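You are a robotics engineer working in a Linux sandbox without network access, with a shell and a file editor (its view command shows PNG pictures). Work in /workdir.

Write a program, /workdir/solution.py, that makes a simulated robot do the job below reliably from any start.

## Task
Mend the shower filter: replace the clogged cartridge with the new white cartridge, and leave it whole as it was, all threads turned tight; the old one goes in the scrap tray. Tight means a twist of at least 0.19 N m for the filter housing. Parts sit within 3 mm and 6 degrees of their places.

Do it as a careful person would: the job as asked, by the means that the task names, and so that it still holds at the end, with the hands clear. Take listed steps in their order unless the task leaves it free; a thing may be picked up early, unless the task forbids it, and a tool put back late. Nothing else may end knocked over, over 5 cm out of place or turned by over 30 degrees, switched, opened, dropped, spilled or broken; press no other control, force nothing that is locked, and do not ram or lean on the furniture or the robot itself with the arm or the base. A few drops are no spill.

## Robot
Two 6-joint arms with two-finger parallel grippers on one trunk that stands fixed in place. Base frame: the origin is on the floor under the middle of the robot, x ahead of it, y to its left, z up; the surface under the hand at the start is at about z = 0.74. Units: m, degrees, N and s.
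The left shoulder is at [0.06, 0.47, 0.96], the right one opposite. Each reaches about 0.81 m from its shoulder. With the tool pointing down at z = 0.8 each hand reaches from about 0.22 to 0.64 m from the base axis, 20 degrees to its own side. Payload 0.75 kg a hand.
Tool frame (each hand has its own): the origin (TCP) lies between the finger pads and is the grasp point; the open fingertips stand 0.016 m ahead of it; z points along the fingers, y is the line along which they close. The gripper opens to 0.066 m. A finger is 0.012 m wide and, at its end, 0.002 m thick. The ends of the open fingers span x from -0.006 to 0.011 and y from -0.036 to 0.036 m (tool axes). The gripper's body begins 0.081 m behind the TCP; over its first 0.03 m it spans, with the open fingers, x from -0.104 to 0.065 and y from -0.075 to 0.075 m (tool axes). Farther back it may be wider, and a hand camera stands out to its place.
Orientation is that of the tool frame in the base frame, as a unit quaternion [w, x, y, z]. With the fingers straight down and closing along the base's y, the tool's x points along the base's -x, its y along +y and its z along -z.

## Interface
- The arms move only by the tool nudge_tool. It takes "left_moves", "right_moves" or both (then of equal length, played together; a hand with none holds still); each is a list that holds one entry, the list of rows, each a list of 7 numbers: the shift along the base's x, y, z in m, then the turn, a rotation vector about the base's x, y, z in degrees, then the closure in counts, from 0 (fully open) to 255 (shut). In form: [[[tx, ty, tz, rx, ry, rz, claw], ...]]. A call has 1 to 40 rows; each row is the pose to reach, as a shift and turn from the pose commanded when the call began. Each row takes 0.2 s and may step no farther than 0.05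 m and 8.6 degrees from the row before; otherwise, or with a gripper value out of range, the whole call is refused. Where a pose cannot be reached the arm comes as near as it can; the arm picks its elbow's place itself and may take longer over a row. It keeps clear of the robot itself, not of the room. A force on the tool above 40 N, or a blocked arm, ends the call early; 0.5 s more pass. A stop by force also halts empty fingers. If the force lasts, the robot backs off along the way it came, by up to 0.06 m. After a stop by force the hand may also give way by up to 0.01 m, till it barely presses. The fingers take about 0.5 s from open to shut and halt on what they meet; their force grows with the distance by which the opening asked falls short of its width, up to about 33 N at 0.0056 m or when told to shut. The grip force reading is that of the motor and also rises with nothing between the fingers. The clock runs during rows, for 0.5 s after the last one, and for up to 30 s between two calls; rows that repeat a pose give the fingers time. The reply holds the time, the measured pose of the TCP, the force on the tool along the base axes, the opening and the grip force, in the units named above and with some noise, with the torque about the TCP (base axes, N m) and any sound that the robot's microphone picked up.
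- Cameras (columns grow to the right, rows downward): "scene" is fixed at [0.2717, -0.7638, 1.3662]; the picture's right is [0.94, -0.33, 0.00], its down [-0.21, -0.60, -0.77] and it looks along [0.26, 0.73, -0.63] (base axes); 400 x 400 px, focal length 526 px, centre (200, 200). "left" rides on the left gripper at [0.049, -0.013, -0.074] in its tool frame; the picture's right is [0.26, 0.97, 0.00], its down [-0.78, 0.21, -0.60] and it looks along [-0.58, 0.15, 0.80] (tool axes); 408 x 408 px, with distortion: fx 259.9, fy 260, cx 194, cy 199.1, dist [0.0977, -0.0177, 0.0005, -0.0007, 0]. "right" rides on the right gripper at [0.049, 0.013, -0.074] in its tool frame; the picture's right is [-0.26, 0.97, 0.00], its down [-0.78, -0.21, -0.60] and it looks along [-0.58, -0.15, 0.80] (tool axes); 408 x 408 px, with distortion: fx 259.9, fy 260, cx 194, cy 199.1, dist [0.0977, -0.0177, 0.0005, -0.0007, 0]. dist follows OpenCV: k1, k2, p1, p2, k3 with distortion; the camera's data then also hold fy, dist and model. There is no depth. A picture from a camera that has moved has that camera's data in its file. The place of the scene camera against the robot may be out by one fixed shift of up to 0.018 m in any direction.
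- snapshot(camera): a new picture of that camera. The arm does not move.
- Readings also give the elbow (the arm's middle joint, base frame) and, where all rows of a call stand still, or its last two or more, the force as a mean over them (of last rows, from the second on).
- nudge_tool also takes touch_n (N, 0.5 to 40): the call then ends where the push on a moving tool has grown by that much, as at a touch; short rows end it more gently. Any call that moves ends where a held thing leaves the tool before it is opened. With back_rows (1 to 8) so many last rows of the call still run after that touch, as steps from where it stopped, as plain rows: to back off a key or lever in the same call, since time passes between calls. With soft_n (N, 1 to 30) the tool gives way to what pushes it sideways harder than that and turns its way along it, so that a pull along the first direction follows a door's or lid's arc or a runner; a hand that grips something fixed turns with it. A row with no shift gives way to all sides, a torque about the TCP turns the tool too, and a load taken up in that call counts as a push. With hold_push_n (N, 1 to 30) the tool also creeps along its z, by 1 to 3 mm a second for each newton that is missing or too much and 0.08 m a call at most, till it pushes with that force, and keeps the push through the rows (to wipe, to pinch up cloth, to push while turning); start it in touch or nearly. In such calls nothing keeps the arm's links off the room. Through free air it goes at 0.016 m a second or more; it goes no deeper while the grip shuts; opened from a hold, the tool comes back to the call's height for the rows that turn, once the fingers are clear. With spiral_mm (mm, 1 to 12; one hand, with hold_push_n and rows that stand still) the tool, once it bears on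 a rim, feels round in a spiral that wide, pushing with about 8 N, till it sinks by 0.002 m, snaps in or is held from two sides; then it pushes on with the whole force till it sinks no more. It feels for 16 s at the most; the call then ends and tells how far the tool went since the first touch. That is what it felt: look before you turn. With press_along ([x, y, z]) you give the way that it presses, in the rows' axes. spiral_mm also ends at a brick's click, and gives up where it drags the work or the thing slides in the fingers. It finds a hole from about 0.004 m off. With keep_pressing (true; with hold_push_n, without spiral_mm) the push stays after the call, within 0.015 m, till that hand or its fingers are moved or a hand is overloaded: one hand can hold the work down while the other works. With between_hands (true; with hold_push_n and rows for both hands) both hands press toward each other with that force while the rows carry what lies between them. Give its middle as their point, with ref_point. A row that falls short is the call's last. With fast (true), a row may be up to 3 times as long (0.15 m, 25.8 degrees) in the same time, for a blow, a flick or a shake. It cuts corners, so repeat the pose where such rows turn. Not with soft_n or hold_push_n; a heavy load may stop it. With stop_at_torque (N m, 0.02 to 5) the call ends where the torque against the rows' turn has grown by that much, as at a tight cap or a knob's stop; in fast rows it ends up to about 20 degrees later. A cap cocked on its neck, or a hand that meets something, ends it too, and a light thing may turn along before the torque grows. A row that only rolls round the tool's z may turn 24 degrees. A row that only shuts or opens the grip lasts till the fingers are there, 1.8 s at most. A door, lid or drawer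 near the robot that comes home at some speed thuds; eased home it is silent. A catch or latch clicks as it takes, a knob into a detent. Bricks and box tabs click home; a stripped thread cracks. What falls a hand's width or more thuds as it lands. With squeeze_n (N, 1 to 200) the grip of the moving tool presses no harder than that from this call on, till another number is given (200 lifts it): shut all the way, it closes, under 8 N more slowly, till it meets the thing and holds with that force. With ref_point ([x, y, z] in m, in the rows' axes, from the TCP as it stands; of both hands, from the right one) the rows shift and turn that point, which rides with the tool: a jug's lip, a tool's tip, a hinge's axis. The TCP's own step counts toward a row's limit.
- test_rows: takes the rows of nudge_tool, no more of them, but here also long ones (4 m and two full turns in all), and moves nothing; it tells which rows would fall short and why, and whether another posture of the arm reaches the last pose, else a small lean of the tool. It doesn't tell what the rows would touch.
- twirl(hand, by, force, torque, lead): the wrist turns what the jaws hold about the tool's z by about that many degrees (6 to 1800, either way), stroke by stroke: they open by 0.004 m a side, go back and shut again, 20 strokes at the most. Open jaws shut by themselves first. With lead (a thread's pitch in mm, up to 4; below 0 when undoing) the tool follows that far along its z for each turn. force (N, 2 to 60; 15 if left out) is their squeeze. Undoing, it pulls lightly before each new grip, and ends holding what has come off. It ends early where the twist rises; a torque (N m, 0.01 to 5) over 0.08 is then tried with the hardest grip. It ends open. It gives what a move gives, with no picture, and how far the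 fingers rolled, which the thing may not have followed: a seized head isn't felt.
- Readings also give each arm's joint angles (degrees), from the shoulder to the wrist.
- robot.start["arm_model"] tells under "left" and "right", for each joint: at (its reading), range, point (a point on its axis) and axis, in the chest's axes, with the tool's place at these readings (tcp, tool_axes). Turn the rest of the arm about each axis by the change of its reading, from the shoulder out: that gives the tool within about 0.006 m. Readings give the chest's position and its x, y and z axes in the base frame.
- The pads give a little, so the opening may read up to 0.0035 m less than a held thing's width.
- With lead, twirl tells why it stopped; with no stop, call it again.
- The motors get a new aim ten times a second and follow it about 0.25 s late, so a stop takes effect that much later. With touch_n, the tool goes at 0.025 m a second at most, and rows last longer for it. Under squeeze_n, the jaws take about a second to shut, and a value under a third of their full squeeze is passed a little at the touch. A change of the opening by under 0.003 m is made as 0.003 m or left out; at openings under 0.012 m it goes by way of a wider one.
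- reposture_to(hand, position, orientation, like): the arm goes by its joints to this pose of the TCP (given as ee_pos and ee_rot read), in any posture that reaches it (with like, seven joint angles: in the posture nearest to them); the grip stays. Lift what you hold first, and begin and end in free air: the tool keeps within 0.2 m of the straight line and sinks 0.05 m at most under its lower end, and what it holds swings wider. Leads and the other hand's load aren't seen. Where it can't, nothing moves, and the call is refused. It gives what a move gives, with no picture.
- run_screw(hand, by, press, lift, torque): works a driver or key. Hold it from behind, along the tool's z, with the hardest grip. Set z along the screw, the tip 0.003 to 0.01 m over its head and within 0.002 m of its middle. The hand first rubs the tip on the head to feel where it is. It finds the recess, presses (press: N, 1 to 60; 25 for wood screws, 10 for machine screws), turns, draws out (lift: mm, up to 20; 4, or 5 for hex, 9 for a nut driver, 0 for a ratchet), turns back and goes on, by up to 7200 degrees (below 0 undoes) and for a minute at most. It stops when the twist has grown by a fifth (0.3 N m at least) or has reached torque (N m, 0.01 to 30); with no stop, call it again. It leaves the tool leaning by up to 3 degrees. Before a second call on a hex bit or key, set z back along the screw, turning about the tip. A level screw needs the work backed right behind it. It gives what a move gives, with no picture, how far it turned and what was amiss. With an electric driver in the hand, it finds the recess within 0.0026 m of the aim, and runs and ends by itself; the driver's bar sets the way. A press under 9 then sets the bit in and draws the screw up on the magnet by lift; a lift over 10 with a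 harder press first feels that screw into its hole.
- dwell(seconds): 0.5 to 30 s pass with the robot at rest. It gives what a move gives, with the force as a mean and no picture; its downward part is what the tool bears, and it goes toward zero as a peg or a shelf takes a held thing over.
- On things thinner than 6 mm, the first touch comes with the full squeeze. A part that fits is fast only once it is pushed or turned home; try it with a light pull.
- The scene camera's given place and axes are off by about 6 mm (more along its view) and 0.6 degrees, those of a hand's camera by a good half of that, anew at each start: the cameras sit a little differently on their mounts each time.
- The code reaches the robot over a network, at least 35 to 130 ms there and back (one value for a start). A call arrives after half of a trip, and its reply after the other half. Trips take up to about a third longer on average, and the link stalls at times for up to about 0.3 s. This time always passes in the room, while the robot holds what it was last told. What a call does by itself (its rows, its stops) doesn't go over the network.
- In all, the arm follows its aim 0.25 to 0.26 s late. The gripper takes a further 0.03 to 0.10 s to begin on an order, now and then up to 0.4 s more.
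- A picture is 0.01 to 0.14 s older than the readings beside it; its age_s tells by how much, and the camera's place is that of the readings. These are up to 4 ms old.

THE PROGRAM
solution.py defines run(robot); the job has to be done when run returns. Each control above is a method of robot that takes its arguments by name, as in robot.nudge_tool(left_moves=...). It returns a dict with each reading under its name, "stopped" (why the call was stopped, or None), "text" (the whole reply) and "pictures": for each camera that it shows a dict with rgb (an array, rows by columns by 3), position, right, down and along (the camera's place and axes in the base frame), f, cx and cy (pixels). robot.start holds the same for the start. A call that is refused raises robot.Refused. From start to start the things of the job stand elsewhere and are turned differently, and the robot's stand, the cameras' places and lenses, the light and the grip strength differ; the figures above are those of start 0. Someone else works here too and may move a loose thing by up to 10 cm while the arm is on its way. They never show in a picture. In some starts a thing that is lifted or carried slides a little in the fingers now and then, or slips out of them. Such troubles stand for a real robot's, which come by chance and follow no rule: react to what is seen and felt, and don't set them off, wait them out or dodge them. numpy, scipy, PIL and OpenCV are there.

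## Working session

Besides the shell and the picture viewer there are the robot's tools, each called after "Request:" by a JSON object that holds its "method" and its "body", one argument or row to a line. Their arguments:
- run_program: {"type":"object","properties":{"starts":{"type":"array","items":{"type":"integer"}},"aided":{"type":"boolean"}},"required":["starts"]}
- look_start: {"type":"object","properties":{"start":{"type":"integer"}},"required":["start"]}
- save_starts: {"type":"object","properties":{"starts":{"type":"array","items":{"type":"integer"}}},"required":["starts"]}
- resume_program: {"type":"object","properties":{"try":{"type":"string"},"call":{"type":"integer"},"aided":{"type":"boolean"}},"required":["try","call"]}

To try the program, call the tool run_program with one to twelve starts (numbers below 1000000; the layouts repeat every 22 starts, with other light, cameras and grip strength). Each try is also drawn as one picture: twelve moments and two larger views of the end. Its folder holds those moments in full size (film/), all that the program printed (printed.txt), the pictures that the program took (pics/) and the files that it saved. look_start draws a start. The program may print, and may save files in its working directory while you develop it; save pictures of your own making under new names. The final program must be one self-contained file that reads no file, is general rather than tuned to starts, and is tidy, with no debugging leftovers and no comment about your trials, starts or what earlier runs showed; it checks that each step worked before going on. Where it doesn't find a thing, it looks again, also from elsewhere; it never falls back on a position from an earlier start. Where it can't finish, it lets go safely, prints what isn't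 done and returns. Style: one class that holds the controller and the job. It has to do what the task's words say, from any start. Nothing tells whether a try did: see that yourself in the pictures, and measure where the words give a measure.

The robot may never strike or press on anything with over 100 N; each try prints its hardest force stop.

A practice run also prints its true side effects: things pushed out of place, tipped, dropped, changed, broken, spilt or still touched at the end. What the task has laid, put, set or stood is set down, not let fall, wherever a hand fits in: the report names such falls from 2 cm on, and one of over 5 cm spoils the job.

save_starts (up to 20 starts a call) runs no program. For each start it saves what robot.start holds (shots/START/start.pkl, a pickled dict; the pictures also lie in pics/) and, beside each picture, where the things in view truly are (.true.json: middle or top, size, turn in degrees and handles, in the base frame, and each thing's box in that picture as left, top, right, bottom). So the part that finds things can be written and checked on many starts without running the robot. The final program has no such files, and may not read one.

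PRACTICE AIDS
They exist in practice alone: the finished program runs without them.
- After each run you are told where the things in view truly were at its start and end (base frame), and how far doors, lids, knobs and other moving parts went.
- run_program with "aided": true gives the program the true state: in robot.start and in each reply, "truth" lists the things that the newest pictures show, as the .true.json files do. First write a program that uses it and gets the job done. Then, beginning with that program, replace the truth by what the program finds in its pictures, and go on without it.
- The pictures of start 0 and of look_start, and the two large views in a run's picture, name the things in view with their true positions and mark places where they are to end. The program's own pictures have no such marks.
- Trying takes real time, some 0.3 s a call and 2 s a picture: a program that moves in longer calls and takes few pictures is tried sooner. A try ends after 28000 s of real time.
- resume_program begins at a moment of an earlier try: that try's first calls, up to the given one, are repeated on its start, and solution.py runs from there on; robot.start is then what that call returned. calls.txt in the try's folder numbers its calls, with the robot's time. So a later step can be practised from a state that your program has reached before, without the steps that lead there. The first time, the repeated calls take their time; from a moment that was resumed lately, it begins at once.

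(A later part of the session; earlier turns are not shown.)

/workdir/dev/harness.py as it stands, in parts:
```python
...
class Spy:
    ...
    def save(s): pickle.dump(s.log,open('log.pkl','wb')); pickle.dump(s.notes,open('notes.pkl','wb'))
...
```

View /workdir/dev/last_check.png

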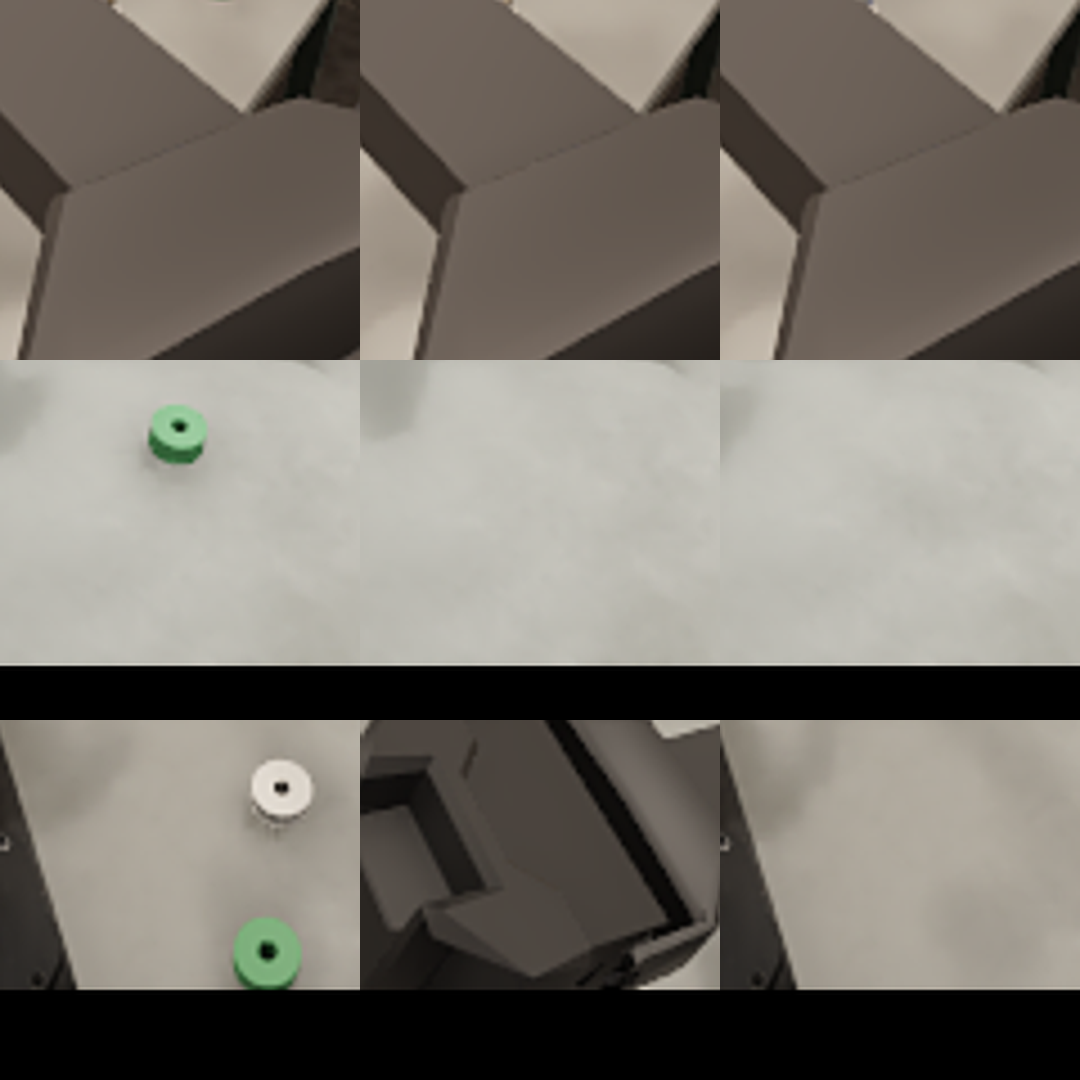

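View /workdir/runs/044_start218/film.png

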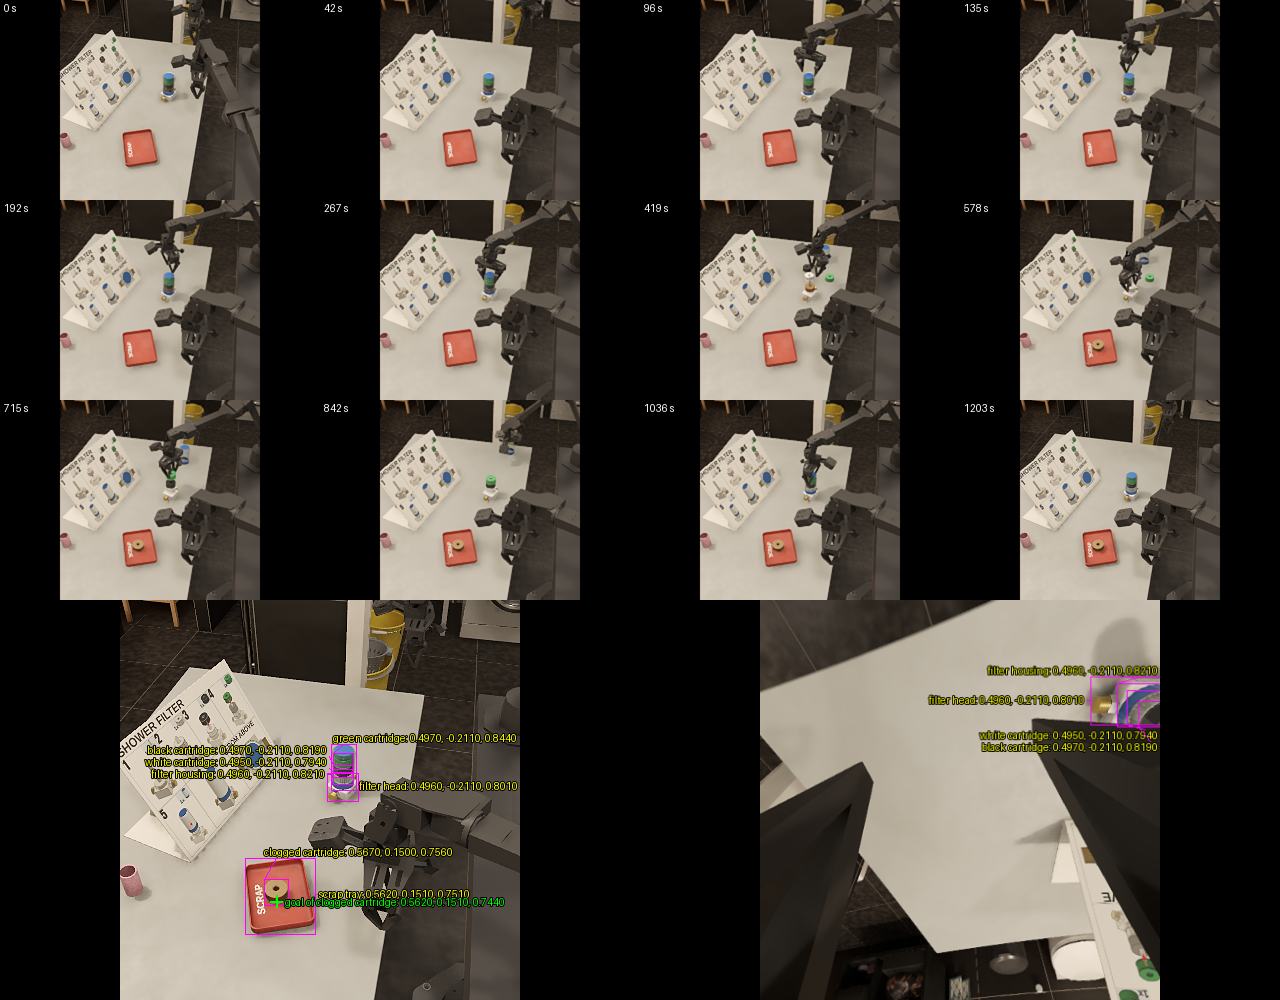

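```bash
cd /workdir; python3 - <<'E'
from PIL import Image
import glob
spec={217:[(8,(240,180)),(9,(240,180)),(10,(240,180))],222:[(8,(264,218)),(9,(264,218)),(10,(264,218))],223:[(8,(202,230)),(9,(202,230)),(10,(202,230))]}
W=Image.new('RGB',(1080,1080))
for r,(s,l) in enumerate(spec.items()):
    fs=sorted(glob.glob(f'runs/044_start{s}/film/*'))
    for c,(i,(x,y)) in enumerate(l):
        im=Image.open(fs[i]).convert('RGB'); k=im.size[1]/400
        if c==0: print(im.size)
        W.paste(im.crop(tuple(int(v*k) for v in (x-50,y-50,x+50,y+50))).resize((360,360),Image.LANCZOS),(c*360,r*360))
W.save('dev/last_check2.png')
E
```

```text
(640, 400)
(640, 400)
(640, 400)
```

View /workdir/dev/last_check2.png

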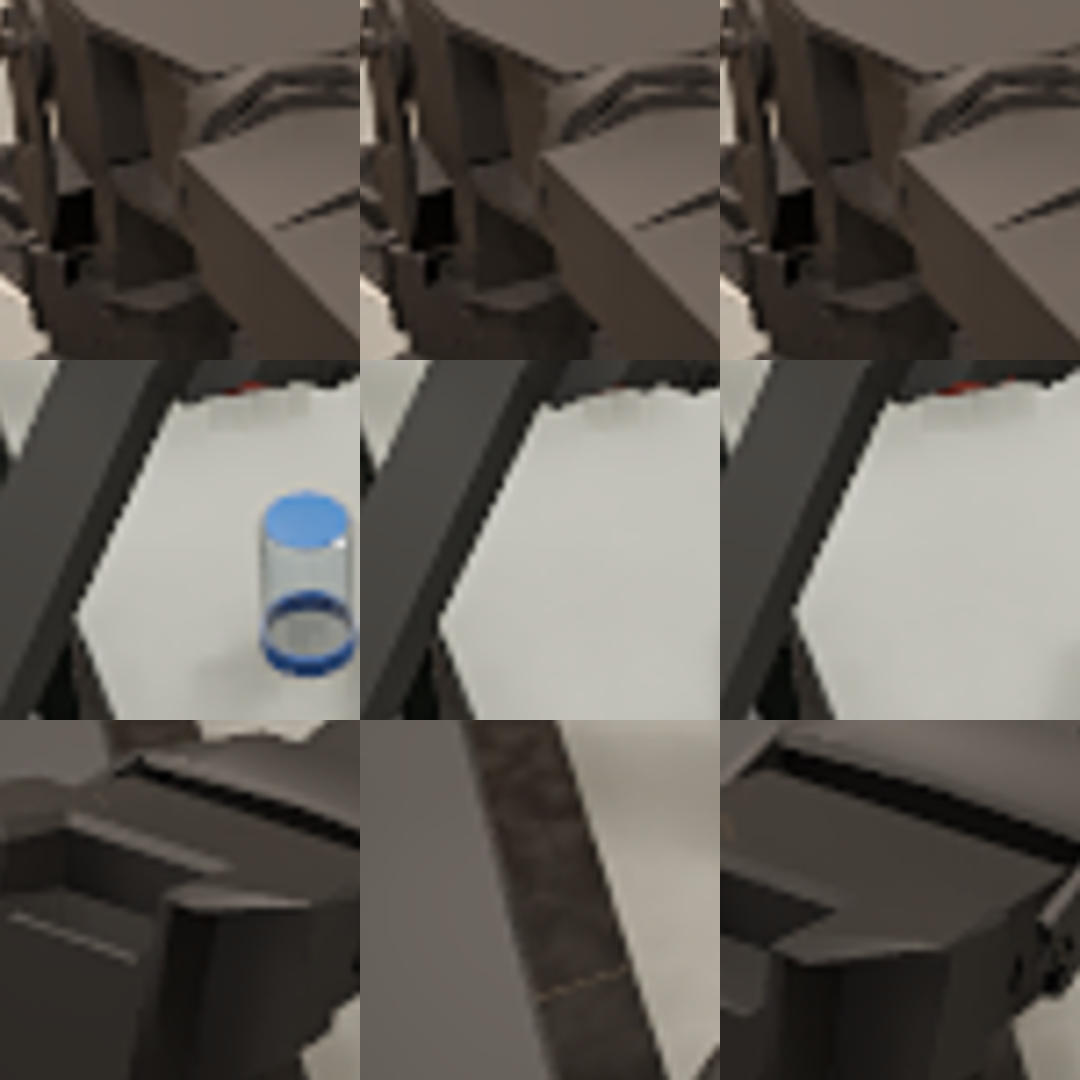

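```bash
cd /workdir; python3 - <<'E'
from PIL import Image
import glob
spec={217:[(8,(240,180)),(9,(240,180)),(10,(240,180))],222:[(8,(264,218)),(9,(264,218)),(10,(264,218))],223:[(8,(202,230)),(9,(202,230)),(10,(202,230))]}
W=Image.new('RGB',(1080,1080))
for r,(s,l) in enumerate(spec.items()):
    fs=sorted(glob.glob(f'runs/044_start{s}/film/*'))
    for c,(i,(x,y)) in enumerate(l):
        im=Image.open(fs[i]).convert('RGB'); x+=120
        W.paste(im.crop((x-50,y-50,x+50,y+50)).resize((360,360),Image.LANCZOS),(c*360,r*360))
W.save('dev/last_check3.png')
E
```

```text
(no output)
```

View /workdir/dev/last_check3.png

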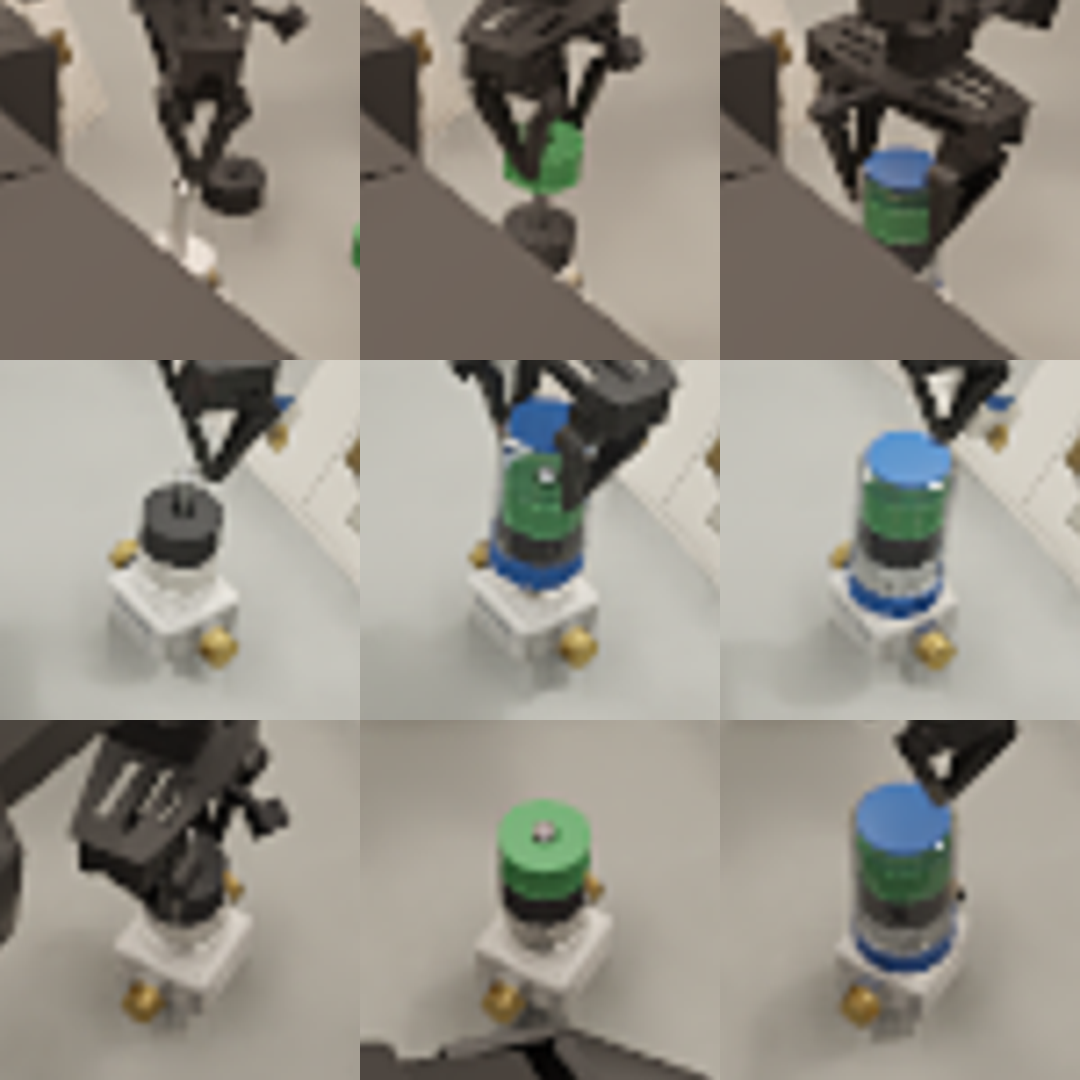

